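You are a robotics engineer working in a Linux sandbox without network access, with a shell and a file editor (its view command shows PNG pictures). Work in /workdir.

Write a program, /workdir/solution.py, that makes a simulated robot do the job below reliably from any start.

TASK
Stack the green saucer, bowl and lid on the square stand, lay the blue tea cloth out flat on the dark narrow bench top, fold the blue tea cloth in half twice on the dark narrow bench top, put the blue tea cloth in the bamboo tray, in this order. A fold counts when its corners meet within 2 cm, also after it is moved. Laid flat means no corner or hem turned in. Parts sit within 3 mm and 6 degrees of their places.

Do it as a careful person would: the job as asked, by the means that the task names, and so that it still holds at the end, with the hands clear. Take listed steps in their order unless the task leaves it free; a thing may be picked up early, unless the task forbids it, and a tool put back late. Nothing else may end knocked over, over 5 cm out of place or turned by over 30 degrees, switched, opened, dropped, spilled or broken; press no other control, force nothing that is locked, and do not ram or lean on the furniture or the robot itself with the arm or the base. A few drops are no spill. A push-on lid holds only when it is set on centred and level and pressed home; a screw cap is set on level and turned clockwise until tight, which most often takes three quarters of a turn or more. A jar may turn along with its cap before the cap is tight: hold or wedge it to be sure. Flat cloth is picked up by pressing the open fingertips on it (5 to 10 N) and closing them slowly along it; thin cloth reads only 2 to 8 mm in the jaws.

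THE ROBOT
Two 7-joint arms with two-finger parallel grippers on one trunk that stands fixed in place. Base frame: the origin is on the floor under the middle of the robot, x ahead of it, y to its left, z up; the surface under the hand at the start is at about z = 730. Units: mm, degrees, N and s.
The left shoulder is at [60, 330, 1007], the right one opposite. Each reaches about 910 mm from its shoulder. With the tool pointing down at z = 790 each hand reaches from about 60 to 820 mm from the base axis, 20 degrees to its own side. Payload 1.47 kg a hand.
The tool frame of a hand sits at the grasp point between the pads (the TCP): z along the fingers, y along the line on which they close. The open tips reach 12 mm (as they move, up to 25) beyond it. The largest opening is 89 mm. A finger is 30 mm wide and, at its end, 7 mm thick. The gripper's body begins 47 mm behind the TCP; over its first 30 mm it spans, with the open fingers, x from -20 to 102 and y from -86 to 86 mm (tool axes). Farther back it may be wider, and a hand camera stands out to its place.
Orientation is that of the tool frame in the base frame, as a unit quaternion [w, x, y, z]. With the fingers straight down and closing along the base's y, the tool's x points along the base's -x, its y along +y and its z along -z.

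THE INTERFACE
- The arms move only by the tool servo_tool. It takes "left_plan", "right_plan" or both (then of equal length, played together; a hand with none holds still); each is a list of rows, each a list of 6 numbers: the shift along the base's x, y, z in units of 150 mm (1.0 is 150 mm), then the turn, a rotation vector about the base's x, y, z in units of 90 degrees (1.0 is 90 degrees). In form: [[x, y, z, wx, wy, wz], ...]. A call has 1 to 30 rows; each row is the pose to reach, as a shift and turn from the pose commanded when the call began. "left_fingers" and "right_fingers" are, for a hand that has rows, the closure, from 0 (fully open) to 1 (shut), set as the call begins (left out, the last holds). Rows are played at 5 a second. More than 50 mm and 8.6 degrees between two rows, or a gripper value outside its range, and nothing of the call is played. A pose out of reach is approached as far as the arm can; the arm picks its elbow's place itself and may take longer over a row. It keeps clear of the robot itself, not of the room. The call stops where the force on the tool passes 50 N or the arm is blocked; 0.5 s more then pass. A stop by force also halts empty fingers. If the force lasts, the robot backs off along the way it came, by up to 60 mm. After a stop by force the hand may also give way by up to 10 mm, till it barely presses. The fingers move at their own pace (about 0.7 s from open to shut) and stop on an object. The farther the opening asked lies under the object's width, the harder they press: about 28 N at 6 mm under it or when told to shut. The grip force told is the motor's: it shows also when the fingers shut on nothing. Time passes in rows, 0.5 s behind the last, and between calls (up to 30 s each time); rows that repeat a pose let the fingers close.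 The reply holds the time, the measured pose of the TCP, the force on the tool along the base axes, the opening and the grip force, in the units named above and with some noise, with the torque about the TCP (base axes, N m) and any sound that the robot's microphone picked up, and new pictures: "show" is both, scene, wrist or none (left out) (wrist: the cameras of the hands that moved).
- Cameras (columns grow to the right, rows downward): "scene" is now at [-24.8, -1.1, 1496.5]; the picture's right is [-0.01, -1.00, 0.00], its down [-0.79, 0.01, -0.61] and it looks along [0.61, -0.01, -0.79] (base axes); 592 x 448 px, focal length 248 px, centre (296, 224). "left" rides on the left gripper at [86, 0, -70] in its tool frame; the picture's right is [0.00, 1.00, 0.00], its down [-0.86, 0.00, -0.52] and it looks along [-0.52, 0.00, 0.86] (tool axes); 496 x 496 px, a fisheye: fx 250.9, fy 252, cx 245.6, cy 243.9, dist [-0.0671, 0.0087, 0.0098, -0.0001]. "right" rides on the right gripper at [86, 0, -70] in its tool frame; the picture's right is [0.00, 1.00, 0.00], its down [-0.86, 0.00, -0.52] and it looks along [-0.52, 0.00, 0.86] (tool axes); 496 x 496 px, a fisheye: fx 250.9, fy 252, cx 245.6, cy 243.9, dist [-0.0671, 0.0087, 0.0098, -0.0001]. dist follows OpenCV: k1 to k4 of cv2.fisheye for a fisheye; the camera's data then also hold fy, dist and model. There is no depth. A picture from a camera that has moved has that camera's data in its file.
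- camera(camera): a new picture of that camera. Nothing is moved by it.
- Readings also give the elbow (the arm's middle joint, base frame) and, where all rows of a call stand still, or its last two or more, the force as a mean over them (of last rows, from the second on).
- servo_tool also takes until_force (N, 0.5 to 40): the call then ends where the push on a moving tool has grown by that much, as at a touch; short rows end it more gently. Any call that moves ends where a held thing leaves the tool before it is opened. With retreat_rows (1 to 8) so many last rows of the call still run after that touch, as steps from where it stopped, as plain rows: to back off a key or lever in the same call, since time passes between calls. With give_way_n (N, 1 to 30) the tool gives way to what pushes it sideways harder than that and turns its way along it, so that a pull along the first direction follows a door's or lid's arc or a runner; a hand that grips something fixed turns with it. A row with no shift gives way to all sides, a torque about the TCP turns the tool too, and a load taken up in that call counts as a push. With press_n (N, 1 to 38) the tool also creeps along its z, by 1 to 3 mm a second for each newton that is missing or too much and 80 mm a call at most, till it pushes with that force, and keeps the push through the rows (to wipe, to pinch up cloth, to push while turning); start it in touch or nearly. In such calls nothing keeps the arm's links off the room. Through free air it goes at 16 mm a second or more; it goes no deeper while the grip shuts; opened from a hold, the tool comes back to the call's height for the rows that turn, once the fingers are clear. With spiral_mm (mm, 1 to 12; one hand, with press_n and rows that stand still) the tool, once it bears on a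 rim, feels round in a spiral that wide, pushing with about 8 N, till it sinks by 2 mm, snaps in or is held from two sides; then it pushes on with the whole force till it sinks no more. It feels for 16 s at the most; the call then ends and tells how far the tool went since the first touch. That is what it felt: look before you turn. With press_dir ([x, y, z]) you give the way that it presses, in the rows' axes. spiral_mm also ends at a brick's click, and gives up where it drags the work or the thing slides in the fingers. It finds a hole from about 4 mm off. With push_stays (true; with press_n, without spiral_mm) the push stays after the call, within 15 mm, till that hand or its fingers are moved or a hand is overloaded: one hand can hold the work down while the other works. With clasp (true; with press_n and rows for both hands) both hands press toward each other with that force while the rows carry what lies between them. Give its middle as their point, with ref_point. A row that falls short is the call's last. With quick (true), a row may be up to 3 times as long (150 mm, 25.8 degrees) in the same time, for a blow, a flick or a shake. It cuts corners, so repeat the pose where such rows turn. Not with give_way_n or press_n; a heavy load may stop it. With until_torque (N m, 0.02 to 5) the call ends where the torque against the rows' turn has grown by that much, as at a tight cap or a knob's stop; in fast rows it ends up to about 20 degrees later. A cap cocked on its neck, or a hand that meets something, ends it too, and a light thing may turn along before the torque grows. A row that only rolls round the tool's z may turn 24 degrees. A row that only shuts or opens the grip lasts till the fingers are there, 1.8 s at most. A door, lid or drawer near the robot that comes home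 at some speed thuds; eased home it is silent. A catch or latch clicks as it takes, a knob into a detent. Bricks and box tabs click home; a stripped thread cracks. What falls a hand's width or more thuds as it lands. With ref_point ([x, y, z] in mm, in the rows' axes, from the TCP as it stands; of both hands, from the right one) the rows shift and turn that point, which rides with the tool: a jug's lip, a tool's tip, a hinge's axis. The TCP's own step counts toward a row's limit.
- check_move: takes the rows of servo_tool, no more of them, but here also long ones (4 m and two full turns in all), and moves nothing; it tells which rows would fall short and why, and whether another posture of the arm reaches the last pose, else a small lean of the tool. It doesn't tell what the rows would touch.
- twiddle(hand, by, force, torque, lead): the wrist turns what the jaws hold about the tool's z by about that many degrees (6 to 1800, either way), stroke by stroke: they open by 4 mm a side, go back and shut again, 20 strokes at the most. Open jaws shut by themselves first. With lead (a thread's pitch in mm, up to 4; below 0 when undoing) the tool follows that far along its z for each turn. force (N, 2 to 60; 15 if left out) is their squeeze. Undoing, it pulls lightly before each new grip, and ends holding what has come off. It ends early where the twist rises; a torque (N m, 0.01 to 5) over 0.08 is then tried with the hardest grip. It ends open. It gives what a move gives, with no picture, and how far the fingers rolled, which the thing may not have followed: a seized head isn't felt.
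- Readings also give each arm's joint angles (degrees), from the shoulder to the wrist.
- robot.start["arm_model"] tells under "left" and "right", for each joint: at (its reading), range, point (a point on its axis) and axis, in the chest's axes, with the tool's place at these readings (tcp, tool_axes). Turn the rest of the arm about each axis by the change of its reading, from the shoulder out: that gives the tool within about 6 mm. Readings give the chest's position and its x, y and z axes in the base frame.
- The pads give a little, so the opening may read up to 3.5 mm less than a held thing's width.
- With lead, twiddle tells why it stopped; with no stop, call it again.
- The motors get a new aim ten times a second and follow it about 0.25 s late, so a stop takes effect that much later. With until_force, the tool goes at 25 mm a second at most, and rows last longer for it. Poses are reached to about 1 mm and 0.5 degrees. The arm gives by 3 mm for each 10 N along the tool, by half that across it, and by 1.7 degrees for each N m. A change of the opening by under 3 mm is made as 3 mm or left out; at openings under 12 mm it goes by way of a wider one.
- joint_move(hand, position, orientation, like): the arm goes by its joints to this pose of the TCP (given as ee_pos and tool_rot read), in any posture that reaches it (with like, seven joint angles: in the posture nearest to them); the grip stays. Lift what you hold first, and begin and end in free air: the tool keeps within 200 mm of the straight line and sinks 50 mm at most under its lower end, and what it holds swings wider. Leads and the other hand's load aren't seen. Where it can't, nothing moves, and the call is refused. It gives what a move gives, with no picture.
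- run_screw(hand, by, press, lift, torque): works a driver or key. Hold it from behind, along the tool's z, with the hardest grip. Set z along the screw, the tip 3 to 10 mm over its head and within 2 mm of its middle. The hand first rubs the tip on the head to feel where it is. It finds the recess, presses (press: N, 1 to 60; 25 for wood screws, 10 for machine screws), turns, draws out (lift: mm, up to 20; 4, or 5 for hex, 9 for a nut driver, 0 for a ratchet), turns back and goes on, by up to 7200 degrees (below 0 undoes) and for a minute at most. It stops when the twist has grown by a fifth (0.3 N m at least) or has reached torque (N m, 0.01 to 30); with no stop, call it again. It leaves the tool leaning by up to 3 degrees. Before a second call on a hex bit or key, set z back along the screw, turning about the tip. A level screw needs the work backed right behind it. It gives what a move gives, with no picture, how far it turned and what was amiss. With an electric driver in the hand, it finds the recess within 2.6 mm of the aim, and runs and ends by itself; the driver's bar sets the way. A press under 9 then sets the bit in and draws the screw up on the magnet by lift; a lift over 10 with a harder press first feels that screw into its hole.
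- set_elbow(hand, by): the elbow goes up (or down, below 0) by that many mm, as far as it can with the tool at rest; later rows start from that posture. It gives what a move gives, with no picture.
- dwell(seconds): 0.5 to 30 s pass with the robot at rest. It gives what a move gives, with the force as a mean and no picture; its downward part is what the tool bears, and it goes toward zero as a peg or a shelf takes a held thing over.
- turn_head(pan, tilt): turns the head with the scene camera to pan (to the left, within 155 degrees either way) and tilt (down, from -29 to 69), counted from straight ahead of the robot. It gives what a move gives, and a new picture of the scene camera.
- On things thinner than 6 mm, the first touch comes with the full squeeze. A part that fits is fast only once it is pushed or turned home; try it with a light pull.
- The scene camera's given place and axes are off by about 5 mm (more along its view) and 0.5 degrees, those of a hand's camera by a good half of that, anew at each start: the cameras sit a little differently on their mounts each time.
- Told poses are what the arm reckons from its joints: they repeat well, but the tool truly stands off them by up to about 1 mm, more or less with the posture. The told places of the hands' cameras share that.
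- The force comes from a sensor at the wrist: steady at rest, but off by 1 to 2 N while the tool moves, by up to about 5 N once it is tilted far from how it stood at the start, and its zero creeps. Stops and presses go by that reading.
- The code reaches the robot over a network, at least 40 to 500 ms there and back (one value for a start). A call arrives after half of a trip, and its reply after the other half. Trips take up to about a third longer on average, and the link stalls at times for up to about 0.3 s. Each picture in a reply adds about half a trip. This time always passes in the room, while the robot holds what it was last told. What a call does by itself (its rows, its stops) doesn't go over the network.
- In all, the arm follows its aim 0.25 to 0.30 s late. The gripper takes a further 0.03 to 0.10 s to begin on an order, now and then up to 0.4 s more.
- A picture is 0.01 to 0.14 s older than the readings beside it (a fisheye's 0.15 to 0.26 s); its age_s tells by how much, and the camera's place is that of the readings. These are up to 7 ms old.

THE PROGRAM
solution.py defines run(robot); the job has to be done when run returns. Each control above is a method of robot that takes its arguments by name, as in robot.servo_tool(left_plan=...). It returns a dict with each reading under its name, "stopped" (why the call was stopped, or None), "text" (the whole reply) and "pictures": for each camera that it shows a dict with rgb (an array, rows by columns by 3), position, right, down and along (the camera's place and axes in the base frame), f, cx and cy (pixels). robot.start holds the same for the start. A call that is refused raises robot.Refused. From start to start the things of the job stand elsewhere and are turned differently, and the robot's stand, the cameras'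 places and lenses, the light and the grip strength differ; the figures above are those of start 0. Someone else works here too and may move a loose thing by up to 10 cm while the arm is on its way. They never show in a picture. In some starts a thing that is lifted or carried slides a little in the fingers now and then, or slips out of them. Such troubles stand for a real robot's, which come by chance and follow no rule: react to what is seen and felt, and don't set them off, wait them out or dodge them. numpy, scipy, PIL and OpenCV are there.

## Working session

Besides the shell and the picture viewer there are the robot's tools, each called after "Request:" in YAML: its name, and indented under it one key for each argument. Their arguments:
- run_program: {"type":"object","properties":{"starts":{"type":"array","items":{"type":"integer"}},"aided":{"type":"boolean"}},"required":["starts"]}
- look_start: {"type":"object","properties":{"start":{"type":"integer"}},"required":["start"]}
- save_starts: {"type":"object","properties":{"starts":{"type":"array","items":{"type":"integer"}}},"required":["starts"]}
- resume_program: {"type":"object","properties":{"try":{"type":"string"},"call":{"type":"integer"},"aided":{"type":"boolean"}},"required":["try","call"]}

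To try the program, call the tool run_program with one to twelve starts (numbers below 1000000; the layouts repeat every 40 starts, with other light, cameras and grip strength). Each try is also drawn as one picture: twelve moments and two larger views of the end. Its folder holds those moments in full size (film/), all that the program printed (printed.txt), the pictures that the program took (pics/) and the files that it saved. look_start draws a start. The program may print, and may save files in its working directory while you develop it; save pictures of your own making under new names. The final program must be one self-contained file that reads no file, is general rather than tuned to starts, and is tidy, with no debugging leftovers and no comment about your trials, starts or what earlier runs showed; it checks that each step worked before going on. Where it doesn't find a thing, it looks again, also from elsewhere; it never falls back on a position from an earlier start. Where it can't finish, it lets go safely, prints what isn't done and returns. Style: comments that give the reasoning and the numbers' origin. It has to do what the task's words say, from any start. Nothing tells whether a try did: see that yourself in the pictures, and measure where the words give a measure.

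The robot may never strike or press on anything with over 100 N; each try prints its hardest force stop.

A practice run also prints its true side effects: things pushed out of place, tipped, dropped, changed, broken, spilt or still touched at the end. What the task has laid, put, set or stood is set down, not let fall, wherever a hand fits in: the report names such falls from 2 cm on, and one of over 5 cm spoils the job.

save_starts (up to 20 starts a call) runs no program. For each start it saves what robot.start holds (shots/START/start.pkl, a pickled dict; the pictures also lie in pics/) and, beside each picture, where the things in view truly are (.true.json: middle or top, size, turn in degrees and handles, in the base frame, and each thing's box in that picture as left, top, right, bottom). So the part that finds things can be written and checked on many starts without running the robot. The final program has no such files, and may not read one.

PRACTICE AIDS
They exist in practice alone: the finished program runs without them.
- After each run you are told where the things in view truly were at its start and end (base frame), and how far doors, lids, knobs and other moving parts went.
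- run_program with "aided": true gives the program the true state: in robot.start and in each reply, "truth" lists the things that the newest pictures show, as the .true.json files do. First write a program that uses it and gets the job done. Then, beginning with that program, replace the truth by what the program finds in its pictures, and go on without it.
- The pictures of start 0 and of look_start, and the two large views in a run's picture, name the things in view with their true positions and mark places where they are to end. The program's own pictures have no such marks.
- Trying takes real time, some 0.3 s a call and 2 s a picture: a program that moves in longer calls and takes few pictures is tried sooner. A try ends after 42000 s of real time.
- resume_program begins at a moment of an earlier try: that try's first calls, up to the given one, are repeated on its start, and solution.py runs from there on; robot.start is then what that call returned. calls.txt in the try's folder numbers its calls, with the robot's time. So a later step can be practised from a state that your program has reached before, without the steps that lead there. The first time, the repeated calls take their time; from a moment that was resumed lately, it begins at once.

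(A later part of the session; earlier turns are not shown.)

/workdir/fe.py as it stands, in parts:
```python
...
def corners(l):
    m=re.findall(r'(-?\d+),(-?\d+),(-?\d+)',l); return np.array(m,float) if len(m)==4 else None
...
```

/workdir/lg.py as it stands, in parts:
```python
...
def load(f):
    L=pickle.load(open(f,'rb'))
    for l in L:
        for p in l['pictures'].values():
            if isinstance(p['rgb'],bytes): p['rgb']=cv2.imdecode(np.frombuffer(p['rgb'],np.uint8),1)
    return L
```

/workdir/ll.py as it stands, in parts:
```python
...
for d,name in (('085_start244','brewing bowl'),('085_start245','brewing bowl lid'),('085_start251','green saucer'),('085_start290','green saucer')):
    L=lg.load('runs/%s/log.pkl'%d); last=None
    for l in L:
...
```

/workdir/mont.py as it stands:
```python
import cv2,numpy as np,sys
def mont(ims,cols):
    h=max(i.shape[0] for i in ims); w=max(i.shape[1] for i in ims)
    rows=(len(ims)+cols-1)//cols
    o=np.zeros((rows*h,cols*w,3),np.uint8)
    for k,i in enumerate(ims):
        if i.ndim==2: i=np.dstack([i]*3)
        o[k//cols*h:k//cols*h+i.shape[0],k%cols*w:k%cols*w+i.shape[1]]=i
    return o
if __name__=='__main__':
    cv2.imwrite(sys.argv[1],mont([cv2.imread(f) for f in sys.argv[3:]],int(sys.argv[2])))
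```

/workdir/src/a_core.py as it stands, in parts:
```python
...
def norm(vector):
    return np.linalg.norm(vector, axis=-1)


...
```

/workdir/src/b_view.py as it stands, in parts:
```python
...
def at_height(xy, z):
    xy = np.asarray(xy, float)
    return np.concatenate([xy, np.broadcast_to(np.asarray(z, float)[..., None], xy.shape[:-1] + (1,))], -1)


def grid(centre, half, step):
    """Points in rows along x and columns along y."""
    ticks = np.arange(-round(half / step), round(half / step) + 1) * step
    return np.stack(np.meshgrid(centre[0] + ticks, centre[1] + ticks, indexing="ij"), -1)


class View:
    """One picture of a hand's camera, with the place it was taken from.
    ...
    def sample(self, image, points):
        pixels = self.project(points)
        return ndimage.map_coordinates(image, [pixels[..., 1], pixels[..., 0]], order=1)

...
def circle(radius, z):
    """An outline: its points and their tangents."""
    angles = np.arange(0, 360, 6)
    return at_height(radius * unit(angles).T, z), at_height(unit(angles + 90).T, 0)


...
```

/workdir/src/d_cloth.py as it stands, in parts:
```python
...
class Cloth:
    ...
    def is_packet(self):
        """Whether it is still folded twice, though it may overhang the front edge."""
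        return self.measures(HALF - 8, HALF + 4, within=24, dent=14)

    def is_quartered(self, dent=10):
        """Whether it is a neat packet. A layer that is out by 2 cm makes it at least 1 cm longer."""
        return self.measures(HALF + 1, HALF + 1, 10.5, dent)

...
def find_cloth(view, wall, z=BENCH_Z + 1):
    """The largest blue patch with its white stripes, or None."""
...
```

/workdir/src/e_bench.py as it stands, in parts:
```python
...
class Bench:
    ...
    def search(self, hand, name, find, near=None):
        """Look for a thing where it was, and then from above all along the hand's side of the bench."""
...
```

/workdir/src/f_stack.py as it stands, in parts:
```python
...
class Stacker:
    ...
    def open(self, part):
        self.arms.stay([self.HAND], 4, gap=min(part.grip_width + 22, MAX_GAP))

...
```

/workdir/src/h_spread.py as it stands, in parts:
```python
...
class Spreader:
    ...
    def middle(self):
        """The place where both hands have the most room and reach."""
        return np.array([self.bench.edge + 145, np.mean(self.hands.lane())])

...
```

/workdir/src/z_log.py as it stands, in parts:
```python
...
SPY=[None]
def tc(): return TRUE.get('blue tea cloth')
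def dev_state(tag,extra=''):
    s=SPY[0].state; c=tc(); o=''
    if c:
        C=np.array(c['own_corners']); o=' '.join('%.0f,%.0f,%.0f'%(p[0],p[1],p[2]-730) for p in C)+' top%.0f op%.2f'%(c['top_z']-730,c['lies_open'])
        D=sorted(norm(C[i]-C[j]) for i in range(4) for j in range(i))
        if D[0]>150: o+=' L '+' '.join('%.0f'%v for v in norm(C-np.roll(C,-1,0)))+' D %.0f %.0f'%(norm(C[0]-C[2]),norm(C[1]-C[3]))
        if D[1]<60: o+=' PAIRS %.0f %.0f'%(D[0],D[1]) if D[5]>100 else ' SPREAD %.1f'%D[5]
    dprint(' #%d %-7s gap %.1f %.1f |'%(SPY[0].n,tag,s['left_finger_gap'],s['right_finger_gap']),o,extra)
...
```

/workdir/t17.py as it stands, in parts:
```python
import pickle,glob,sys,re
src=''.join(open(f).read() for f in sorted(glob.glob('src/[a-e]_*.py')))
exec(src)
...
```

```bash
cd /workdir && cat src/h_spread.py
```

```text
# ---------------------------------------------------------------- laying the cloth flat

class Grip(NamedTuple):
    """Where to pinch a corner, and the direction in which the hem to be held up leaves it."""
    place: np.ndarray
    hem: float


class Spreader:
    """Holds the cloth up by two neighbouring corners, draws it onto the bench over the front edge and smooths it.

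    The edge straightens the hem that hangs free. If a grip was not at a real
    corner, the cloth still ends more open than it was, and the next round does better.
    """

    ALONG = 17.0        # from the corner to the pinch along the hem: half a finger's width
    FLAP = 50.0         # from the hem to the pinch: long enough to be laid out and then pressed on
    MARGIN = 12.0       # from the bench's front edge to the flat cloth
    SPAN = CLOTH - 2 * ALONG - 3
    AWKWARD = 30.0      # the most that a pair of pinches may be, as plan() counts it

    def __init__(self, hands):
        self.hands, self.bench, self.arms = hands, hands.bench, hands.arms
        self.tried = []     # tips that have been pinched; if a place comes up again, that try led nowhere
        self.slides = 0     # pulls and turns since the cloth was last laid
        self.held = []      # bearings, as they lie now, of the sides by which it has been laid

    def grip_at(self, cloth, corner, side, inset, opening):
        hem = corner.sides[side]
        inward = hem[::-1] * ([-1, 1] if side == 0 else [1, -1])
        along = self.ALONG + 2 + inset * max(corner.sides[0] @ corner.sides[1], 0)
        # Where a fold cuts the corner off, go on along the hem till both fingertips are on the cloth.
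        places = corner.place + (along + np.arange(0, 45, 5))[:, None] * hem + (inset + 2) * inward
        return Grip(max(places, key=lambda place: min(4, *(cloth.inside(place + way * opening / 2 * inward) for way in (-1, 1)))),
                    bearing(hem))

    def pairs(self, cloth):
        """Pairs of tips, the likeliest to be neighbouring corners first: their worth, the tips and the hem's length."""
        tips, pairs = cloth.tips(), []
        for a, b in product(tips, tips):
            span, arc = norm(a.place - b.place), (b.arc - a.arc) % len(cloth.outline)
            if 115 < span < FULL + 25 and arc < len(cloth.outline) / 2 + 30:
                # The stripes cross the hem between a striped and a plain corner, and run along that between like ones.
                real = (min(a.likeness, b.likeness) > 0.55
                        and (a.crossed == 0, b.crossed == 1) == (a.striped != b.striped,) * 2)
                worth = a.likeness + b.likeness + 0.3 * real + 0.3 * np.exp(-((arc - CLOTH) / 70) ** 2) + span / 1000
                # The far side is the handiest. But a hem that is turned in only falls out if it hangs free, so the
                # sides take turns; the near one has to wait till it has come round.
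                side = bearing(b.place - a.place)
                turns = sum(abs(wrap(side - other)) < 45 for other in self.held + [-90] * bool(self.held))
                worth += 0.25 * unit(side)[1] - 0.75 * turns - 0.3 * min(self.stale(a), self.stale(b))
                pairs.append((worth, a, b, CLOTH if real else min(arc + 5, CLOTH)))
        return sorted(pairs, key=lambda pair: -pair[0])

    def stale(self, tip):
        return sum(norm(tip.place - place) < 10 for place in self.tried)

    def options(self, hand, grip, opening):
        """The best few ways to take a grip: their worth, the pose, and the yaw at which the hem then runs along y."""
        end = (self.bench.edge + CLOTH - self.FLAP, np.mean(self.hands.lane()) + SIDE[hand] * self.SPAN / 2)
        turn = wrap(-90 * SIDE[hand] - grip.hem)
        found = []
        for square_on in (90 * SIDE[hand] - turn, 270 * SIDE[hand] - turn):
            for yaw in square_on + np.array([0, -10, 10, -20, 20]):
                for lean in (0, -6, 6, -11, 11, -16, 16):   # for reach, or to keep the wrists apart
                    p = within_reach(hand, pose(grip.place, BENCH_Z, yaw, lean * unit(yaw)))
                    room = min(self.hands.room(hand, p, opening),
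                               self.bench.room(hand, pose(end, BENCH_Z + 20, yaw + turn), PINCH_OPENING))
                    # A pinch gathers nothing if one fingertip is 5 mm higher than the other.
                    uneven = opening * np.radians(p[4:] @ unit(yaw + 90))
                    worth = (3 * min(room - 8, 0) + 10 * min(room - 4, 0) - 2 * uneven ** 2 - norm(p[4:]) ** 2 / 30
                             - abs(yaw - square_on) / 4)
                    found.append((worth, p, yaw + turn))
        return sorted(found, key=lambda option: -option[0])[:22]

    def plan(self, cloth, a, b, inset, opening):
        """The best way to take two tips: how awkward it is, the poses, and the yaws at which the hem runs along y."""
        best, gaps = (np.inf, None, None), dict.fromkeys(HANDS, PINCH_OPENING)
        if unit(bearing(b.place - a.place))[1] < -0.5:
            return best     # on the near side the arms would have to cross
        for left, right in product(self.options("left", self.grip_at(cloth, b, 1, inset, opening), opening),
                                   self.options("right", self.grip_at(cloth, a, 0, inset, opening), opening)):
            worths, poses, yaws = (dict(zip(HANDS, column)) for column in zip(left, right))
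            awkward = -sum(worths.values())
            if awkward < best[0]:
                # The robot blocks its arms at some 40 mm from each other. On the way down they are still in the open.
                over = {hand: within_reach(hand, raised(p, 120)) for hand, p in poses.items()}
                awkward += 2 * max(42 - apart(poses, gaps), 32 - apart(over, gaps), 0)
                if opening and awkward < min(best[0], self.AWKWARD):
                    awkward += 3 * max(28 - min(apart(stop, dict.fromkeys(HANDS, 0)) for stop in self.swing(poses, yaws)), 0)
                best = min(best, (awkward, poses, yaws), key=lambda plan: plan[0])
        return best

    def middle(self):
        """The place where both hands have the most room and reach."""
        return np.array([self.bench.edge + 145, np.mean(self.hands.lane())])

    def fetch(self, cloth, turn=0.0):
        """Slide the whole cloth to the middle, and turn it on the way."""
        hands, goal = self.hands, self.middle()
        inner = cloth.outline.mean(0)
        hand = min(HANDS, key=lambda hand: norm(inner - SHOULDER[hand]))
        lean = lean_to_reach(hand, inner)
        yaw = self.bench.best_yaw(hand, lambda yaw: [pose(inner, BENCH_Z, yaw, lean), pose(goal, BENCH_Z, yaw + turn, lean)],
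                                  90 * SIDE[hand], gap=55)
        dprint('  fetch', (goal - cloth.middle).round(), round(turn))  # DEV
        self.bench.park(OTHER[hand])
        hands.touch({hand: pose(inner, BENCH_Z + 8, yaw, lean)}, 55, 4)
        hands.slide({hand: goal - cloth.middle}, 4, {hand: turn})
        hands.expected = goal
        self.held = [side + turn for side in self.held]

    def pull_apart(self, poses, yaws, length):
        """Press on two tips and draw the hem between them straight, along x or y. That makes room for two pinches."""
        across, centre = (poses["left"] - poses["right"])[:2], (poses["left"] + poses["right"])[:2] / 2
        heading = 90 * round(bearing(across) % 360 / 90) % 360
        along, outward = unit(heading), unit(heading - 90)
        # Neither tip may move toward the rest of the cloth: pushed, it would buckle.
        out = min((centre - self.middle()) @ outward + abs(across @ outward) / 2 + 5, 125)
        centre = self.middle() + out * outward + [15 * abs(along[0]), 0]
        dprint('  pull', *(p[[0, 1, 3]].round() for p in poses.values()), 'to %.0f' % length)  # DEV
        self.hands.touch(poses, 0, 4)
        self.hands.slide({hand: centre + SIDE[hand] * (length / 2 - self.ALONG - 2) * along - p[:2] for hand, p in poses.items()},
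                         4, {hand: yaws[hand] + heading - 90 - p[3] for hand, p in poses.items()}, step=6)

    def swing(self, start, yaws):
        """Poses that lift two pinched corners till the cloth hangs free, swing them into line with y and stretch the hem."""
        across, middle = (start["left"] - start["right"])[:2], (start["left"] + start["right"])[:2] / 2
        span, above = min(norm(across), self.SPAN), (min(middle[0], self.bench.edge + 150), np.mean(self.hands.lane()))

        def line(share, span=span, leaning=1):
            heading = bearing(across) + share * wrap(90 - bearing(across))
            centre = middle + share * (above - middle)
            # Swinging on the way up keeps the nearer hand from rising into the other's forearm.
            z = BENCH_Z + CLOTH - np.interp(share, (0, 0.3, 0.65, 1), (200, 100, 30, 0))
            return {hand: within_reach(hand, pose(
                centre + SIDE[hand] * span / 2 * unit(heading), z, p[3] + share * (yaws[hand] - p[3]),
                leaning * p[4:] @ unit(bearing(across)) * unit(heading))) for hand, p in start.items()}

        return [line(share) for share in np.linspace(0, 1, 7)] + [line(1, self.SPAN, 0)]

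    def hold_up(self, yaws):
        *stops, taut = self.swing(dict(self.arms.at), yaws)
        self.hands.move({hand: [stop[hand] for stop in stops] for hand in HANDS}, step=25, hold=1)
        # Points that are nearer to each other than two corners come taut sooner.
        self.arms.move({hand: [taut[hand]] for hand in HANDS}, step=2.5, until_force=3)
        dev_state('taut')  # DEV
        self.hands.check_held(HANDS)

    def lay(self):
        """Lay the flap beyond the pinches on the front of the bench, and draw the rest up over the edge by it."""
        hands, edge = self.hands, self.bench.edge

        def shifts(to):
            return {hand: (edge + to - self.arms.at[hand][0], 0) for hand in HANDS}

        hands.follow([(-15, CLOTH, 0)], step=25, hold=3)
        hands.follow([(-15, 110, 0)], step=20)
        # Leaning and backing off as the flap comes down lays it out ahead. Only near the edge does enough hang to
        # take up the slack. Where the robot's body is in the way, the hands lean less or stay farther in.
        for x, lean in ((3, 20), (3, 15), (18, 20), (3, 10), (18, 15), (18, 10), (3, 5), (18, 5), (30, 0)):
            stops = [(x + 37, self.FLAP + 12, lean), (x + 33, self.FLAP - 4, lean), (x, 11, lean)]
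            if self.arms.reaches(hands.ways(stops + [(x - 5, 11, lean + 1)])):
                break
        dprint('   x %d lean %d' % (x, lean))  # DEV
        hands.follow(stops[:1], step=20)
        hands.follow(stops[1:] + [(45, 11, lean), (50, 7, 0)], step=5, hold=1)
        hands.press(HANDS, 5)
        # The jaws stay shut till more lies on the bench than hangs. Opened under pressure, they undo their own pleats.
        hands.slide(shifts(125), 5, push_stays=True)
        self.arms.stay(HANDS, 5, gap=48, press_n=5)
        dev_state('opened')  # DEV
        hands.slide(shifts(CLOTH - self.FLAP + 30), 3)
        hands.expected = np.array([edge + HALF + 10, np.mean(hands.lane())])

    def smooth(self, cloth):
        """Draw out a pleat by the far hem. The rest of the cloth's weight holds against it."""
        ahead, left = unit(cloth.yaw), unit(cloth.yaw + 90)
        inward = max(self.bench.edge + self.MARGIN + 5 - cloth.corners[:, 0].min(), 0)
        poses, shifts = {}, {}
        for hand, corner, depth in zip(HANDS, cloth.corners[[2, 1]], cloth.depths):
            offsets = cloth.outline - corner
            hem = offsets[(np.abs(offsets @ left + SIDE[hand] * 24) < 10) & (offsets @ ahead > -40)]
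            place = corner - SIDE[hand] * 24 * left + ((np.median(hem @ ahead) if len(hem) else 0) - 17) * ahead
            shifts[hand] = (max(FLAT - depth + 4, 0) + inward) * ahead + 1.5 * SIDE[hand] * left
            poses[hand] = pose(place, BENCH_Z, LAYING_YAW[hand] + cloth.yaw, lean_to_reach(hand, place + shifts[hand]))
        self.hands.touch(poses, 0, 3, cloth)
        self.hands.slide(shifts, 3)
        self.hands.expected = cloth.middle + np.mean(list(shifts.values()), axis=0) / 2

    def press_diagonal(self, cloth, insets):
        """Press on two opposite corners, {index: how far in}. Returns each hand's corner and the way out over it."""
        corners = dict(zip(HANDS, sorted(insets, key=lambda i: -cloth.corners[i][1])))
        ways = {hand: unit(bearing(cloth.corners[i] - cloth.corners[i - 2])) for hand, i in corners.items()}
        self.hands.touch({hand: pose(cloth.corners[i] - insets[i] * ways[hand], BENCH_Z, LAYING_YAW[hand],
                                     lean_to_reach(hand, cloth.corners[i])) for hand, i in corners.items()}, 0, 4, cloth)
        return corners, ways

    def square_up(self, cloth):
        """Stretch the shorter diagonal: that takes out wrinkles, and a cloth that lies skewed doesn't fold true."""
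        first = np.argmin(cloth.diagonals)
        ways = self.press_diagonal(cloth, {first: 35, first + 2: 35})[1]
        # It springs back by about 3 mm at each end.
        pull = max(np.ptp(cloth.diagonals), FULL * np.sqrt(2) - 2 - cloth.diagonals[first]) / 2 + 3
        self.hands.slide({hand: pull * ways[hand] for hand in HANDS}, 4, step=1.5)

    def corner_heights(self, cloth):
        """How far the corners stand up, from their shift between two views. In one view they may well look flat."""
        bench, tips, places = self.bench, [], []
        farthest = min(cloth.middle[0] + 120, bench.wall - 140, 660)    # beyond that the hand would have to lean
        for x in (farthest, farthest - 230):
            view = bench.look("left", (x, cloth.middle[1]), 950, LAYING_YAW["left"])
            outline = (find_cloth(view, bench.wall) or cloth).outline
            tips.append(outline[(outline @ unit(cloth.yaw + np.arange(225, 585, 90))).argmax(0)])
            places.append(view.place)
        return norm(tips[0] - tips[1]) * (places[0][2] - BENCH_Z) / norm(places[0] - places[1])

    def stroke(self, cloth, corner):
        """Stroke a corner that stands up or lies back outward and press it down, while the other hand holds the cloth."""
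        corners, ways = self.press_diagonal(cloth, {corner: 65, (corner + 2) % 4: 35})
        hand = min(corners, key=lambda hand: corners[hand] != corner)
        skimming = raised(self.arms.at[hand], 4)
        self.hands.move({hand: [skimming, skimming + [*(52 * ways[hand]), 0, 0, 0, 0]]}, step=6)
        self.hands.press([hand], 5)
        self.hands.withdraw(HANDS)

    def relay(self, cloth):
        """Do the next thing toward laying the cloth anew by its likeliest corners. Returns whether it was laid."""
        if cloth.dent > 30:     # a heap has no sides
            self.held = []
        pairs = self.pairs(cloth)[:5]
        dprint('pairs', ' '.join('%.2f(%.1f %.1f %.0f/%.0f)' % (w, a.likeness, b.likeness, norm(a.place - b.place), L) for w, a, b, L in pairs))  # DEV
        for worth, a, b, length in pairs:
            if worth < pairs[0][0] - 0.35 and self.slides < 3:
                break
            if self.slides < 3 and norm(a.place - b.place) < length - 18:
                awkward, poses, yaws = self.plan(cloth, a, b, 16, 0)
                if awkward < 1.5 * self.AWKWARD:
                    self.slides += 1
                    return self.pull_apart(poses, yaws, length)
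            awkward, poses, yaws = self.plan(cloth, a, b, self.FLAP, PINCH_OPENING)
            dprint('   awkward %.0f' % awkward)  # DEV
            if awkward < self.AWKWARD:
                dprint('  take', *(p[[0, 1, 3, 4, 5]].round() for p in poses.values()))  # DEV
                self.tried += [a.place, b.place]
                self.slides = 0
                self.hands.pinch(poses)
                self.hold_up(yaws)
                self.lay()
                self.held = [side + 90 - bearing(b.place - a.place) for side in self.held] + [90]
                return True
        if pairs and self.slides < 3:
            # The best pair can't be taken as it lies: turn it to the far side.
            self.slides += 1
            _, a, b, _ = pairs[0]
            return self.fetch(cloth, wrap(90 - bearing(b.place - a.place)))
        return self.shake_out(cloth)

    def shake_out(self, cloth):
        """Where two hands find no hold, lift the cloth by one tip and let it down again: that shows other corners."""
        options = [(tip.likeness + worth / 30 - 0.3 * self.stale(tip), tip.place, hand, p)
                   for tip in cloth.tips() for side in (0, 1) for hand in HANDS
                   for worth, p, _ in self.options(hand, self.grip_at(cloth, tip, side, 35, PINCH_OPENING), PINCH_OPENING)[:1]]
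        if not options:
            return self.fetch(cloth)
        _, place, hand, p = max(options, key=lambda option: option[0])
        self.tried.append(place)
        self.slides = 0
        dprint('  shake', hand, p[[0, 1, 3]].round())  # DEV
        self.bench.park(OTHER[hand])
        self.hands.pinch({hand: p})
        self.hands.trail(hand)
        return True

    def take_out(self, cloth):
        """Lift the cloth out of the tray by its top layer, near the corner where the hems end."""
        place = self.bench.tray.place[:2] + np.clip(cloth.middle + 30 - self.bench.tray.place[:2], -45, 45)
        self.bench.park("left")
        self.hands.pinch({"right": within_reach("right", pose(place, BENCH_Z + 10, -135))})
        self.hands.trail("right")

    def improve(self, cloth, idle):
        """Do the next thing for a cloth that lies open, but for a pleat, wrinkles or a bent corner.

        `idle` counts the rounds that have brought nothing. Returns whether there was nothing to do."""
        right, left = self.hands.lane()
        if cloth.corners[:, 1].min() < right - 5 or cloth.corners[:, 1].max() > left + 5:
            self.fetch(cloth, -cloth.yaw)
        elif cloth.depths.min() < FLAT - 12 or cloth.corners[:, 0].min() < self.bench.edge + self.MARGIN:
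            self.smooth(cloth)
        elif not cloth.is_flat() and idle % 2 and cloth.cuts().max() > 9:
            dprint('  dog-ear')  # DEV
            self.stroke(cloth, cloth.cuts().argmax())
        elif not cloth.is_flat() or idle < 2 and np.ptp(cloth.diagonals) > 4.5:
            self.square_up(cloth)
        else:
            heights = self.corner_heights(cloth)
            dprint('   heights', heights.round())  # DEV
            # A creased tip springs back to some 12 mm however it is pressed; 5 mm more is the measurement's error.
            if heights.max() < 17:
                return True
            self.stroke(cloth, heights.argmax())
        return False

    def spread(self):
        """Returns the cloth once it is seen to lie flat and square."""
        least, idle = np.inf, 0
        lays = 0  # DEV
        for _ in range(80):
            cloth = self.hands.see("left")
            idle, least = 0 if cloth.flaws() < least - 4 else idle + 1, min(least, cloth.flaws())
            try:
                if outside(cloth.middle, self.bench.tray, TRAY_WIDTH) < 0:
                    self.take_out(cloth)
                elif np.abs(cloth.middle - self.middle()).max() > 60:
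                    self.fetch(cloth, -cloth.yaw * cloth.lies_open())
                elif cloth.lies_open() and idle < (4 if cloth.is_flat(dent=16) else 2):
                    if self.improve(cloth, idle):
                        return cloth
                elif self.relay(cloth):
                    least = np.inf
                    lays += 1  # DEV
                    if lays > MAXLAYS: raise Failed('dev bound')  # DEV
            except Disturbed as trouble:
                print(f"Spreading the cloth: {trouble}; looking again.")
                dprint('  !!', trouble)  # DEV
                self.hands.let_go()
                self.bench.locate_tray()
        raise Failed("the cloth could not be laid flat")
```

```bash
cd /workdir && cat src/g_hands.py src/b_view.py
```

```text
# ---------------------------------------------------------------- handling the cloth

LAYING_YAW = {"left": 90.0, "right": -270.0}    # jaws along x, and both cameras on the side away from the stack
PINCH_OPENING = 36.0


class Disturbed(Exception):
    """The cloth was moved, missed or lost in the middle of a step: it has to be looked at again."""


class Spoilt(Exception):
    """A fold has gone wrong: the cloth has to be laid flat again."""


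def outside(points, thing, width):
    """How far each of some points is outside a square thing."""
    return np.abs((points - thing.place[:2]) @ unit(thing.yaw + np.array([0, 90]))).max(-1) - width / 2


class ClothHands:
    """What the hands can do with the cloth."""

    def __init__(self, bench):
        self.bench = bench
        self.arms = bench.arms
        self.expected = None    # about where the cloth is

    def lane(self):
        """The y range that is free between the tray and the stand."""
        def half(thing, width):
            return width / 2 * np.abs(unit(thing.yaw)).sum()
        tray, stand = self.bench.tray, self.bench.stand
        return tray.place[1] + half(tray, TRAY_WIDTH), stand.place[1] - half(stand, STAND_WIDTH)

    def room(self, hand, p, gap):
        """Like Bench.room, for fingers that go down to the bench: they also have to miss the stand and the tray's rim."""
        bench = self.bench
        tips = p[:2] + np.array([(x, y * (gap / 2 + 8)) for x in (-15, 15) for y in (-1, 1)]) @ axes_of(p)[:2, :2].T
        rim = max(outside(tips, bench.tray, TRAY_WIDTH).min(), -outside(tips, bench.tray, TRAY_INSIDE).max())
        return min(bench.room(hand, p, gap), 3 + outside(tips, bench.stand, STAND_WIDTH).min(), 3 + rim,
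                   10 + tips[:, 0].min() - bench.edge)

    def see(self, hand, z=BENCH_Z + 1, height=940):
        """The cloth's whole outline, seen from above."""
        dev_bound()  # DEV
        bench = self.bench
        bench.park(OTHER[hand])
        if self.arms.twisted(hand):
            bench.park(hand)
        if self.expected is None:
            self.expected = np.array([bench.wall - 200, np.mean(self.lane())])
        for _ in range(3):
            cloth = find_cloth(bench.look(hand, self.expected, height, LAYING_YAW[hand]), bench.wall, z)
            if cloth is None:
                cloth = bench.search(hand, "cloth", lambda view: find_cloth(view, bench.wall, z))
            self.expected, height = cloth.middle, 950
            if cloth.whole:
                break
        dev_cloth(cloth)  # DEV
        return cloth

    def move(self, ways, **options):
        trouble = self.arms.move(ways, **options)
        if trouble:
            raise Disturbed(trouble)

    def ways(self, stops):
        """Poses of both hands in their planes of y, at stops of (mm from the front edge, height, lean along x)."""
        at, edge = self.arms.at, self.bench.edge
        return {hand: [within_reach(hand, pose((edge + x, at[hand][1]), BENCH_Z + z, at[hand][3], (lean, at[hand][5])))
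                       for x, z, lean in stops] for hand in HANDS}

    def follow(self, stops, **options):
        self.move(self.ways(stops), **options)

    def touch(self, poses, opening, force, seen=None):
        """Bring the fingertips down on the cloth and press. Two hands turn well apart, and then close in.

        If a smooth cloth was `seen`, a last picture from just above it has to agree; a heap gives way too soon for that.
        """
        if min(self.room(hand, p, opening) for hand, p in poses.items()) < 0:
            raise Disturbed("there is no room for the hands")
        over = {hand: within_reach(hand, raised(p, 110)) for hand, p in poses.items()}
        wide = max(150 - norm((poses["left"] - poses["right"])[:2]) / 2, 0) if len(poses) == 2 else 0
        for hand, p in over.items():
            if self.bench.travel(hand, within_reach(hand, p + [0, SIDE[hand] * wide, 0, 0, 0, 0]), gap=opening):
                raise Disturbed("a hand did not get over the cloth")
        self.move({hand: [over[hand], raised(p, 9 - short_by(opening))] for hand, p in poses.items()}, step=25, hold=1)
        if seen and not seen.shows_in(self.bench.picture(next(iter(poses)))):
            raise Disturbed("the cloth was moved")
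        if not self.press(poses, force):
            raise Disturbed("the fingers did not get down to the cloth")

    def press(self, hands, force):
        """A light press creeps slowly, so wait till it is felt. Returns whether it was."""
        for _ in range(4):
            self.arms.stay(hands, 6, press_n=force, push_stays=True)
            if all(self.arms.push(hand) > 0.6 * force for hand in hands):
                return True
        dprint('   press', [(self.arms.readings[h + '_contact_force'], self.arms.at[h].round(1)) for h in hands])  # DEV
        return False

    def slide(self, shifts, force, turns=None, step=9, push_stays=False):
        """Draw the cloth over the bench under the pressing fingertips, which grip it better than the bench does."""
        self.move({hand: [within_reach(hand, self.arms.at[hand] + [*shift, 0, turns[hand] if turns else 0, 0, 0])]
                   for hand, shift in shifts.items()}, step=step, press_n=force, push_stays=push_stays)
        if not push_stays:
            self.withdraw(shifts)

    def pinch(self, poses, seen=None):
        """Gather a pleat between the fingertips under pressure."""
        self.touch(poses, PINCH_OPENING, 7, seen)
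        self.arms.stay(poses, 4, press_n=7, gap=0)
        self.tighten(poses, 4)

    def tighten(self, hands, rise):
        """Fingers that bear on the bench don't shut wholly, so rise a little and shut them again."""
        arms = self.arms
        arms.move({hand: [raised(arms.at[hand], rise)] for hand in hands}, hold=2, gap=0)
        for hand in hands:
            arms.sync(hand)
        dev_state('pinched')  # DEV
        if not all(self.holds(hand) for hand in hands):
            arms.stay(hands, 3, gap=40)     # nothing has been lifted, so the cloth may stay as it lies
            raise Disturbed("the fingers caught nothing")

    def holds(self, hand):
        return 0.8 < self.arms.gap(hand) < 14

    def check_held(self, hands):
        if not all(self.holds(hand) for hand in hands):
            raise Disturbed("the fingers are empty")

    def withdraw(self, hands):
        at = self.arms.at
        self.arms.move({hand: [raised(at[hand], 40), within_reach(hand, raised(at[hand], 130))] for hand in hands}, step=25)

    def trail(self, hand):
        """Lay down a cloth that one hand holds. Drawn over the front edge, it doesn't bunch."""
        edge, lane, yaw = self.bench.edge, np.mean(self.lane()), self.arms.at[hand][3]
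        yaw = np.clip(yaw, yaw_range(hand, (edge + 260, lane))[0] + 25, yaw_range(hand, (edge, lane))[1] - 25)
        stops = [(120, 330), (10, 330), (10, 215), (110, 135), (240, 60), (270, 20)]
        self.arms.go(hand, within_reach(hand, pose(self.arms.at[hand], BENCH_Z + 250, self.arms.at[hand][3])),
                     *[within_reach(hand, pose((edge + x, lane), BENCH_Z + z, yaw)) for x, z in stops], step=22, hold=1)
        self.arms.stay([hand], 4, gap=40)
        self.withdraw([hand])
        self.expected = np.array([edge + 150, lane])

    def let_go(self):
        """After a mishap, set down on the bench whatever is still held, and raise the hands."""
        arms, bench = self.arms, self.bench
        # Let go near the front edge, a cloth that hangs over it would slide to the floor.
        lifted = [hand for hand in HANDS if self.holds(hand)
                  and (arms.at[hand][2] > BENCH_Z + 30 or arms.at[hand][0] < bench.edge + 110)][:1]
        for hand in HANDS:
            if hand not in lifted:
                arms.stay([hand], 3, gap=40)
                if arms.at[hand][2] < bench.TRAVEL_Z:
                    self.withdraw([hand])
        for hand in lifted:
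            bench.park(OTHER[hand])
            self.trail(hand)


# ---------------------------------------------------------------- pictures

def tints(rgb):
    """Brightness, ln(R/G) and ln(B/G). Shade and exposure hardly change the two ratios."""
    r, g, b = np.moveaxis(np.log(cv2.GaussianBlur(rgb, (0, 0), 1.0) + 4), -1, 0)
    return (r + g + b) / 3, r - g, b - g


def at_height(xy, z):
    xy = np.asarray(xy, float)
    return np.concatenate([xy, np.broadcast_to(np.asarray(z, float)[..., None], xy.shape[:-1] + (1,))], -1)


def grid(centre, half, step):
    """Points in rows along x and columns along y."""
    ticks = np.arange(-round(half / step), round(half / step) + 1) * step
    return np.stack(np.meshgrid(centre[0] + ticks, centre[1] + ticks, indexing="ij"), -1)


class View:
    """One picture of a hand's camera, with the place it was taken from.

    `offset` is how far the camera sits off its told place, along its own axes.
    """

    def __init__(self, picture, offset=(0.0, 0.0, 0.0)):
        self.picture = picture
        self.axes = np.array([picture["right"], picture["down"], picture["along"]], float)
        self.place = np.array(picture["position"], float) + np.asarray(offset) @ self.axes
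        # The gripper's white body fills the foot of the picture and shows the colour cast.
        rgb = np.asarray(picture["rgb"], np.float32)
        white = np.median(rgb[440:470, 200:300].reshape(-1, 3), axis=0)
        self.rgb = rgb * (white.mean() / white)
        self.light, self.red, self.blue = tints(self.rgb)
        self.warm, self.yellow = self.red - self.blue, self.light - 2 * self.blue   # high for all wood; for bamboo
        # Edges as complex numbers: twice the normal's direction, and a size that levels off toward 1.
        # Wood's grain is mostly in the brightness, so a change of hue counts for more.
        slopes = [np.dot([1j, 1], np.stack(np.gradient(c), 1)) for c in (self.light, 2.5 * self.red, 2.5 * self.blue)]
        size = np.sqrt(sum(np.abs(s) ** 2 for s in slopes)) + 1e-6
        self.edges = sum(s ** 2 for s in slopes) / (size * (size + 0.06))

    def project(self, points):
        """Pixels (column, row) of base-frame points, by OpenCV's fisheye model."""
        pic = self.picture
        ray = (np.asarray(points, float) - self.place) @ self.axes.T
        across = np.maximum(norm(ray[..., :2]), 1e-9)
        angle = np.arctan2(across, ray[..., 2])
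        bent = np.minimum(angle, 1.3)   # the polynomial means nothing outside the picture
        scale = angle * np.polyval([*pic["dist"][::-1], 1.0], bent ** 2) / across
        return np.stack([pic["cx"] + pic["f"] * ray[..., 0] * scale, pic["cy"] + pic["fy"] * ray[..., 1] * scale], -1)

    def sample(self, image, points):
        pixels = self.project(points)
        return ndimage.map_coordinates(image, [pixels[..., 1], pixels[..., 0]], order=1)

    def sees(self, points):
        """Whether points lie within the lens's circle and above row 280, where the fingers begin."""
        pixels = self.project(points)
        return (norm(pixels - 246) < 262) & (pixels.min(-1) > 1) & (pixels[..., 0] < 494) & (pixels[..., 1] < 280)

    def support(self, outline, places):
        """How well an outline runs along the picture's edges, from -1 to 1, at each of these places."""
        points, tangents = outline
        points = np.asarray(places, float)[..., None, :] + points
        pixels = self.project(points)
        along = (self.project(points + tangents) - pixels) @ [1, 1j]
        edges = ndimage.map_coordinates(self.edges, [pixels[..., 1], pixels[..., 0]], order=1)
        return -np.real(edges * np.conj(along / np.abs(along)) ** 2).mean(-1)

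    def fit(self, outline, near, within, depth=0.0):
        """The best place for an outline `within` so far of `near` (and `depth` in height), and its support."""
        step = max(norm(near - self.place) / 160, 1.1)    # a pixel and a half: finer than an edge is wide
        places = np.vstack([at_height(grid(near, within, step).reshape(-1, 2), near[2] + dz)
                            for dz in np.linspace(-depth, depth, 2 * int(depth / step) + 1)])
        best = places[np.argmax(self.support(outline, places))]
        free = np.eye(3)[:3 if depth else 2]
        shift, support = climb(lambda s: self.support(outline, best + s @ free), np.full(len(free), step))
        return best + shift @ free, support

    def fit_tilted(self, outline, near):
        """Like `fit`, for a thing that may be tilted about its outline's middle: place, degrees of tilt, support."""
        middle = outline[0].mean(axis=0)

        def turned(tilt):
            turn = Rotation.from_rotvec([*tilt, 0], degrees=True)
            return turn.apply(outline[0] - middle) + middle, turn.apply(outline[1])

        best = near, 0.0, -1.0
        for tilt in [np.zeros(2), *(10 * unit(np.arange(0, 360, 60)).T)]:
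            place = self.fit(turned(tilt), near, 10, depth=6)[0]
            change, support = climb(lambda c: self.support(turned(tilt + c[3:]), place + c[:3]), [1, 1, 1, 3, 3])
            if support > best[2] and abs(place[2] + change[2] - near[2]) < 12:
                best = place + change[:3], norm(tilt + change[3:]), support
            if support > 0.63:      # as good as a true fit gets
                break
        return best


def climb(score, steps):
    """The change of some parameters, from zero, that gives the nearest peak of a score; and that peak."""
    simplex = np.vstack([np.zeros(len(steps)), np.diag(steps)])
    found = minimize(lambda change: -score(change), simplex[0], method="Nelder-Mead",
                     options={"initial_simplex": simplex, "xatol": 0.03, "fatol": 1e-4})
    return found.x, -found.fun


def circle(radius, z):
    """An outline: its points and their tangents."""
    angles = np.arange(0, 360, 6)
    return at_height(radius * unit(angles).T, z), at_height(unit(angles + 90).T, 0)


def square(width, yaw, z):
    sides = np.repeat(yaw + np.arange(0, 360, 90), 30)
    along = np.tile(np.linspace(-0.42, 0.42, 30), 4)    # short of the corners, which may be rounded
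    return at_height(width * (unit(sides) / 2 + along * unit(sides + 90)).T, z), at_height(unit(sides + 90).T, 0)


def joined(*outlines):
    return tuple(np.concatenate(column) for column in zip(*outlines))
```

```bash
cd /workdir && cat > rv.py <<'E'
# rv.py cols size run:call ...: rectified views of the cloth with the true corners
import sys,cv2,numpy as np,lg,glob
from mont import mont
src=''.join(open(f).read() for f in sorted(glob.glob('src/[a-e]_*.py')))
src='\n'.join(l for l in src.split('\n') if not l.endswith('# DEV')); exec(src)
def cloth_of(l):
    v=View(next(iter(l['pictures'].values()))); v.place=v.place+l['offset']
    t=l['truth'].get('blue tea cloth')
    return find_cloth(v,1e4 if 0 else WALL[0],l['see']),t
WALL=[900]
def wall_of(d):
    import pickle
    return [s['wall'] for s in pickle.load(open('runs/%s/states.pkl'%d,'rb')).values()][-1]
if __name__=='__main__':
    cols,size=map(int,sys.argv[1:3]); ims=[]; cache={}
    for a in sys.argv[3:]:
        d,ns=a.split(':'); d=d.replace('_','_start'); WALL[0]=wall_of(d)
        L={l['n']:l for l in lg.load('runs/%s/log.pkl'%d) if 'see' in l}
        for n in map(int,ns.split(',')):
            k=min(L,key=lambda k:abs(k-n)); c,t=cloth_of(L[k]); half=np.ptp(c.outline,axis=0).max()/2+15
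            G=grid(c.middle,half,2*half/size)[::-1,::-1]
            im=np.dstack([c.view.sample(c.view.rgb[...,i],at_height(G,c.z)) for i in (2,1,0)]).clip(0,255).astype(np.uint8)[:size,:size].copy()
            for p in t['own_corners']:
                q=(c.middle+half-np.array(p[:2]))*size/(2*half); cv2.circle(im,(int(q[1]),int(q[0])),3,(0,0,255),1)
            cv2.putText(im,'%s:%d'%(d[9:],k),(4,14),0,.45,(0,255,255),1); ims.append(im)
    cv2.imwrite('v/a.png',mont(ims,cols))
E
python3 rv.py 4 360 085_249:189,206,229 085_290:191 085_251:191 085_240:417 085_250:215 085_290:230
```

```text
(no output)
```

View /workdir/v/a.png

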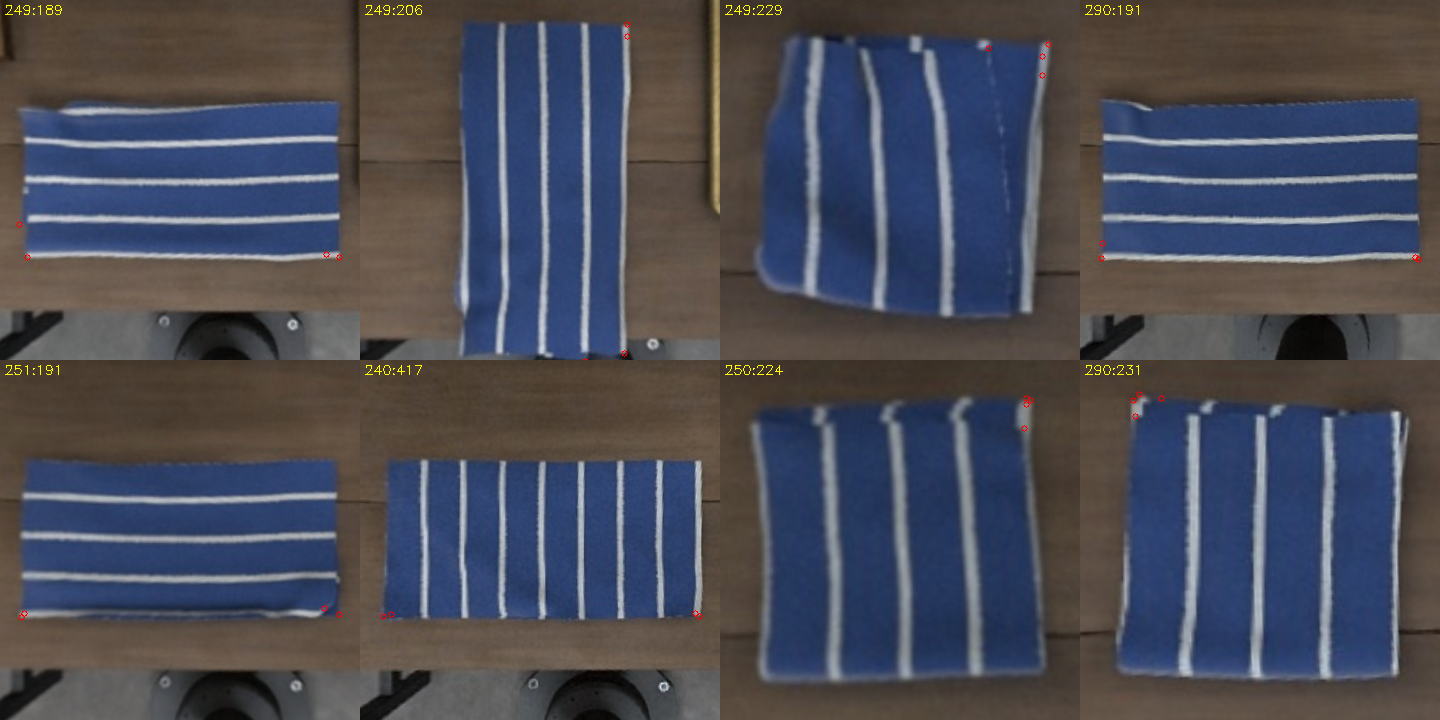

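```bash
cd /workdir && python3 fe.py 074 075 076 077 078 079 080 081 082 085 > fe.txt; wc -l fe.txt; python3 - <<'E'
import re,numpy as np
rows=[]
for l in open('/workdir/fe.txt'):
    m=re.search(r'L +(\S+) +(\S+) R +(\S+) +(\S+) gaps',l); e=np.array(m.groups(),float)
    s=re.search(r'strip +d (\d+) (\d+) w (\d+) (\d+) dent (\S+)',l); s=np.array(s.groups(),float)
    rows.append((max(np.hypot(*e[:2]),np.hypot(*e[2:])),l.split(' L ')[0],e,s))
rows.sort(key=lambda r:-r[0])
for r in rows[:24]: print('%.0f'%r[0],*r[1:])
print(np.percentile([r[0] for r in rows],[25,50,75,90]))
good=np.array([r[3] for r in rows if r[0]<9]); print(len(good),'good: min depth',np.sort(good[:,:2].min(1))[:12],'ptp',np.sort(np.ptp(good[:,:2],axis=1))[-12:])
E
```

```text
66 fe.txt
30 085_start249 189 y [-29.  -7.  -2. -12.] [137.  143.  285.  284.    5.7]
14 085_start251 191 y [-3.  2.  6. 13.] [140.  142.  284.  278.    5.4]
13 085_start290 191 y [-13.   1.  -2.  -2.] [136.  143.  279.  277.    6.5]
10 080_start43 173 y [-1.  3.  2. 10.] [141.  141.  285.  277.    5.6]
10 080_start12 185 y [ 1. -1. 10.  0.] [141.  136.  280.  280.    5.2]
9 080_start41 168 x [ 1. -9.  0. -2.] [142.  142.  283.  275.    4.2]
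9 081_start22 176 y [1. 5. 0. 9.] [142.  140.  285.  276.    5.7]
8 081_start18 169 x [ 2. -8.  0. -4.] [143.  142.  283.  271.    5.9]
8 081_start6 251 x [ 4. -7. -2. -1.] [142.  143.  283.  278.    4.9]
8 082_start35 173 y [ 1.  8. -6.  4.] [140.  137.  285.  278.    7.3]
8 076_start3 200 x [ 0. -8. -1. -4.] [142.  142.  284.  278.    5.4]
8 081_start20 157 x [ 3. -7.  1. -2.] [142.  141.  281.  275.    4.9]
7 074_start66 120 y [-2.  7. -3.  5.] [140.  141.  284.  279.    7.9]
7 082_start29 169 x [ 2. -7.  0. -2.] [143.  142.  283.  276.    4.5]
7 085_start240 417 x [ 2. -7.  3.  3.] [142. 142. 282. 277.   6.]
7 076_start17 186 y [ 1.  7. -3.  4.] [139.  140.  286.  274.    7.1]
7 080_start54 174 y [-1.  6. -1.  7.] [141.  141.  283.  280.    4.5]
7 082_start25 163 x [ 1. -7.  0. -2.] [142.  142.  283.  276.    5.1]
7 082_start26 190 y [-1.  5. -1.  7.] [135.  141.  282.  272.    7.5]
7 074_start105 126 y [ 1. -3.  0.  7.] [140.  141.  284.  276.    8.2]
6 082_start34 199 y [ 2.  4. -2.  6.] [142. 141. 284. 276.   7.]
6 085_start245 227 y [0. 2. 2. 6.] [140.  141.  284.  277.    6.1]
6 085_start250 183 y [-2.  6. -2.  2.] [142.  138.  286.  277.    6.5]
6 074_start49 123 y [ 1.  6. -3.  0.] [140.  140.  285.  278.    5.2]
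[3.60555128 5.09901951 7.07106781 8.62310563]
59 good: min depth [135. 137. 138. 138. 139. 139. 140. 140. 140. 140. 140. 140.] ptp [2. 2. 2. 2. 2. 2. 2. 2. 3. 4. 4. 6.]
```

```bash
cd /workdir && cat > sc.py <<'E'
import sys,glob,pickle
exec(open('rv.py').read().split("if __name__")[0])
from multiprocessing import Pool
def cross(self):
    def inner(a,b): return np.linspace(a,b,141)[14:-14]
    points = inner(inner(*self.corners[:2]), inner(*self.corners[:1:-1]))
    slopes = np.reshape(np.gradient(self.view.sample(self.view.rgb[..., 1], at_height(points, self.z))), (2, -1))
    weak, strong = np.linalg.eigvalsh(np.cov(slopes))
    return weak/strong
def one(d):
    d=d[5:]; out=[]
    try: WALL[0]=wall_of(d); L=lg.load('runs/%s/log.pkl'%d)
    except Exception as e: return out
    for l in L:
        if l.get('see',0)>732.5 and 'blue tea cloth' in l['truth']:
            c,t=cloth_of(l); C=np.array(t['own_corners']); sp=max(norm(a-b) for a in C for b in C)
            if c and c.is_packet(): out.append((d,l['n'],c.z,sp,cross(c),*c.depths,*c.widths,np.ptp(c.diagonals),c.dent,c.is_quartered(),c.is_quartered(13),c.middle[1]))
    return out
ds=sorted(sum((glob.glob('runs/%s_start*'%n) for n in sys.argv[1:]),[]))
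R=sum(Pool(8).map(one,ds),[]); pickle.dump(R,open('sc.pkl','wb'))
print(len(R),np.percentile([r[4] for r in R],[50,90,95]))
for r in sorted(R,key=lambda r:-r[4])[:16]: print(r[0],r[1],r[2],'spread %.0f cross %.3f'%r[3:5],np.round(r[5:11]),r[11:13])
print('accepted with a spread over 17')
for r in R:
    if r[3]>17 and r[12]: print(r[0],r[1],r[2],'spread %.0f cross %.3f'%r[3:5],np.round(r[5:11]),r[11:13],round(r[13]))
print('rejected with a spread under 17')
for r in R:
    if r[3]<17 and not r[12] and (r[2]<734 or r[13]<-200): print(r[0],r[1],r[2],'spread %.0f cross %.3f'%r[3:5],np.round(r[5:11]),r[11:13],round(r[13]))
E
time python3 sc.py 074 075 076 077 078 079 080 081 082 085
```

```text
199 [0.0142141  0.02015907 0.02401199]
085_start244 230 733.0 spread 96 cross 0.140 [144. 142. 143. 142.   1.   4.] (np.True_, np.True_)
085_start244 242 736.0 spread 96 cross 0.106 [118. 135. 144. 139.  12.   4.] (np.False_, np.False_)
085_start244 254 736.0 spread 96 cross 0.105 [124. 124. 142. 140.   1.   5.] (np.False_, np.False_)
085_start240 230 736.0 spread 9 cross 0.029 [114. 132. 141. 142.  11.   4.] (np.False_, np.False_)
085_start245 281 736.0 spread 7 cross 0.028 [109. 130. 139. 145.  13.   4.] (np.False_, np.False_)
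074_start95 229 736.0 spread 16 cross 0.026 [145. 142. 143. 140.   5.   6.] (np.True_, np.True_)
074_start95 204 736.0 spread 11 cross 0.026 [126. 117. 143. 141.   1.   3.] (np.False_, np.False_)
085_start240 469 736.0 spread 4 cross 0.026 [114. 135. 140. 141.  16.   5.] (np.False_, np.False_)
082_start26 239 736.0 spread 8 cross 0.025 [131. 114. 142. 140.   2.   4.] (np.False_, np.False_)
085_start240 242 736.0 spread 9 cross 0.025 [122. 122. 143. 140.   4.   2.] (np.False_, np.False_)
074_start95 196 733.0 spread 12 cross 0.024 [144. 145. 145. 140.   8.   4.] (np.True_, np.True_)
082_start26 501 736.0 spread 8 cross 0.024 [129. 115. 145. 145.  12.   4.] (np.False_, np.False_)
082_start26 514 736.0 spread 8 cross 0.022 [121. 123. 146. 143.   1.   3.] (np.False_, np.False_)
085_start284 223 736.0 spread 6 cross 0.022 [132. 113. 141. 146.   6.   4.] (np.False_, np.False_)
082_start24 225 736.0 spread 8 cross 0.021 [130. 113. 143. 147.  13.   6.] (np.False_, np.False_)
085_start290 243 736.0 spread 16 cross 0.021 [131. 114. 140. 142.   9.   5.] (np.False_, np.False_)
accepted with a spread over 17
074_start105 154 733.0 spread 19 cross 0.014 [143. 145. 145. 140.   6.   4.] (np.True_, np.True_) 43
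074_start49 184 736.0 spread 19 cross 0.012 [138. 149. 142. 142.   4.   7.] (np.True_, np.True_) -6
074_start49 221 736.0 spread 17 cross 0.013 [144. 140. 139. 151.   1.   8.] (np.True_, np.True_) -260
080_start43 206 733.0 spread 22 cross 0.009 [147. 149. 145. 141.   6.   4.] (np.True_, np.True_) -17
080_start43 275 736.0 spread 28 cross 0.011 [148. 145. 134. 137.   7.   7.] (np.True_, np.True_) -262
081_start22 214 733.0 spread 22 cross 0.014 [146. 144. 143. 144.   4.   5.] (np.True_, np.True_) 50
081_start94 274 736.0 spread 61 cross 0.014 [145. 141. 144. 135.   1.   4.] (np.True_, np.True_) -252
082_start35 211 733.0 spread 17 cross 0.015 [149. 144. 147. 139.   1.   5.] (np.True_, np.True_) 38
085_start244 230 733.0 spread 96 cross 0.140 [144. 142. 143. 142.   1.   4.] (np.True_, np.True_) 16
085_start291 291 736.0 spread 18 cross 0.014 [142. 149. 146. 142.   1.  12.] (np.False_, np.True_) -253
rejected with a spread under 17
085_start240 271 736.0 spread 14 cross 0.019 [144. 141. 142. 154.   4.  11.] (np.False_, np.False_) -261
real	0m44.702s
user	1m5.441s
sys	0m8.855s
```

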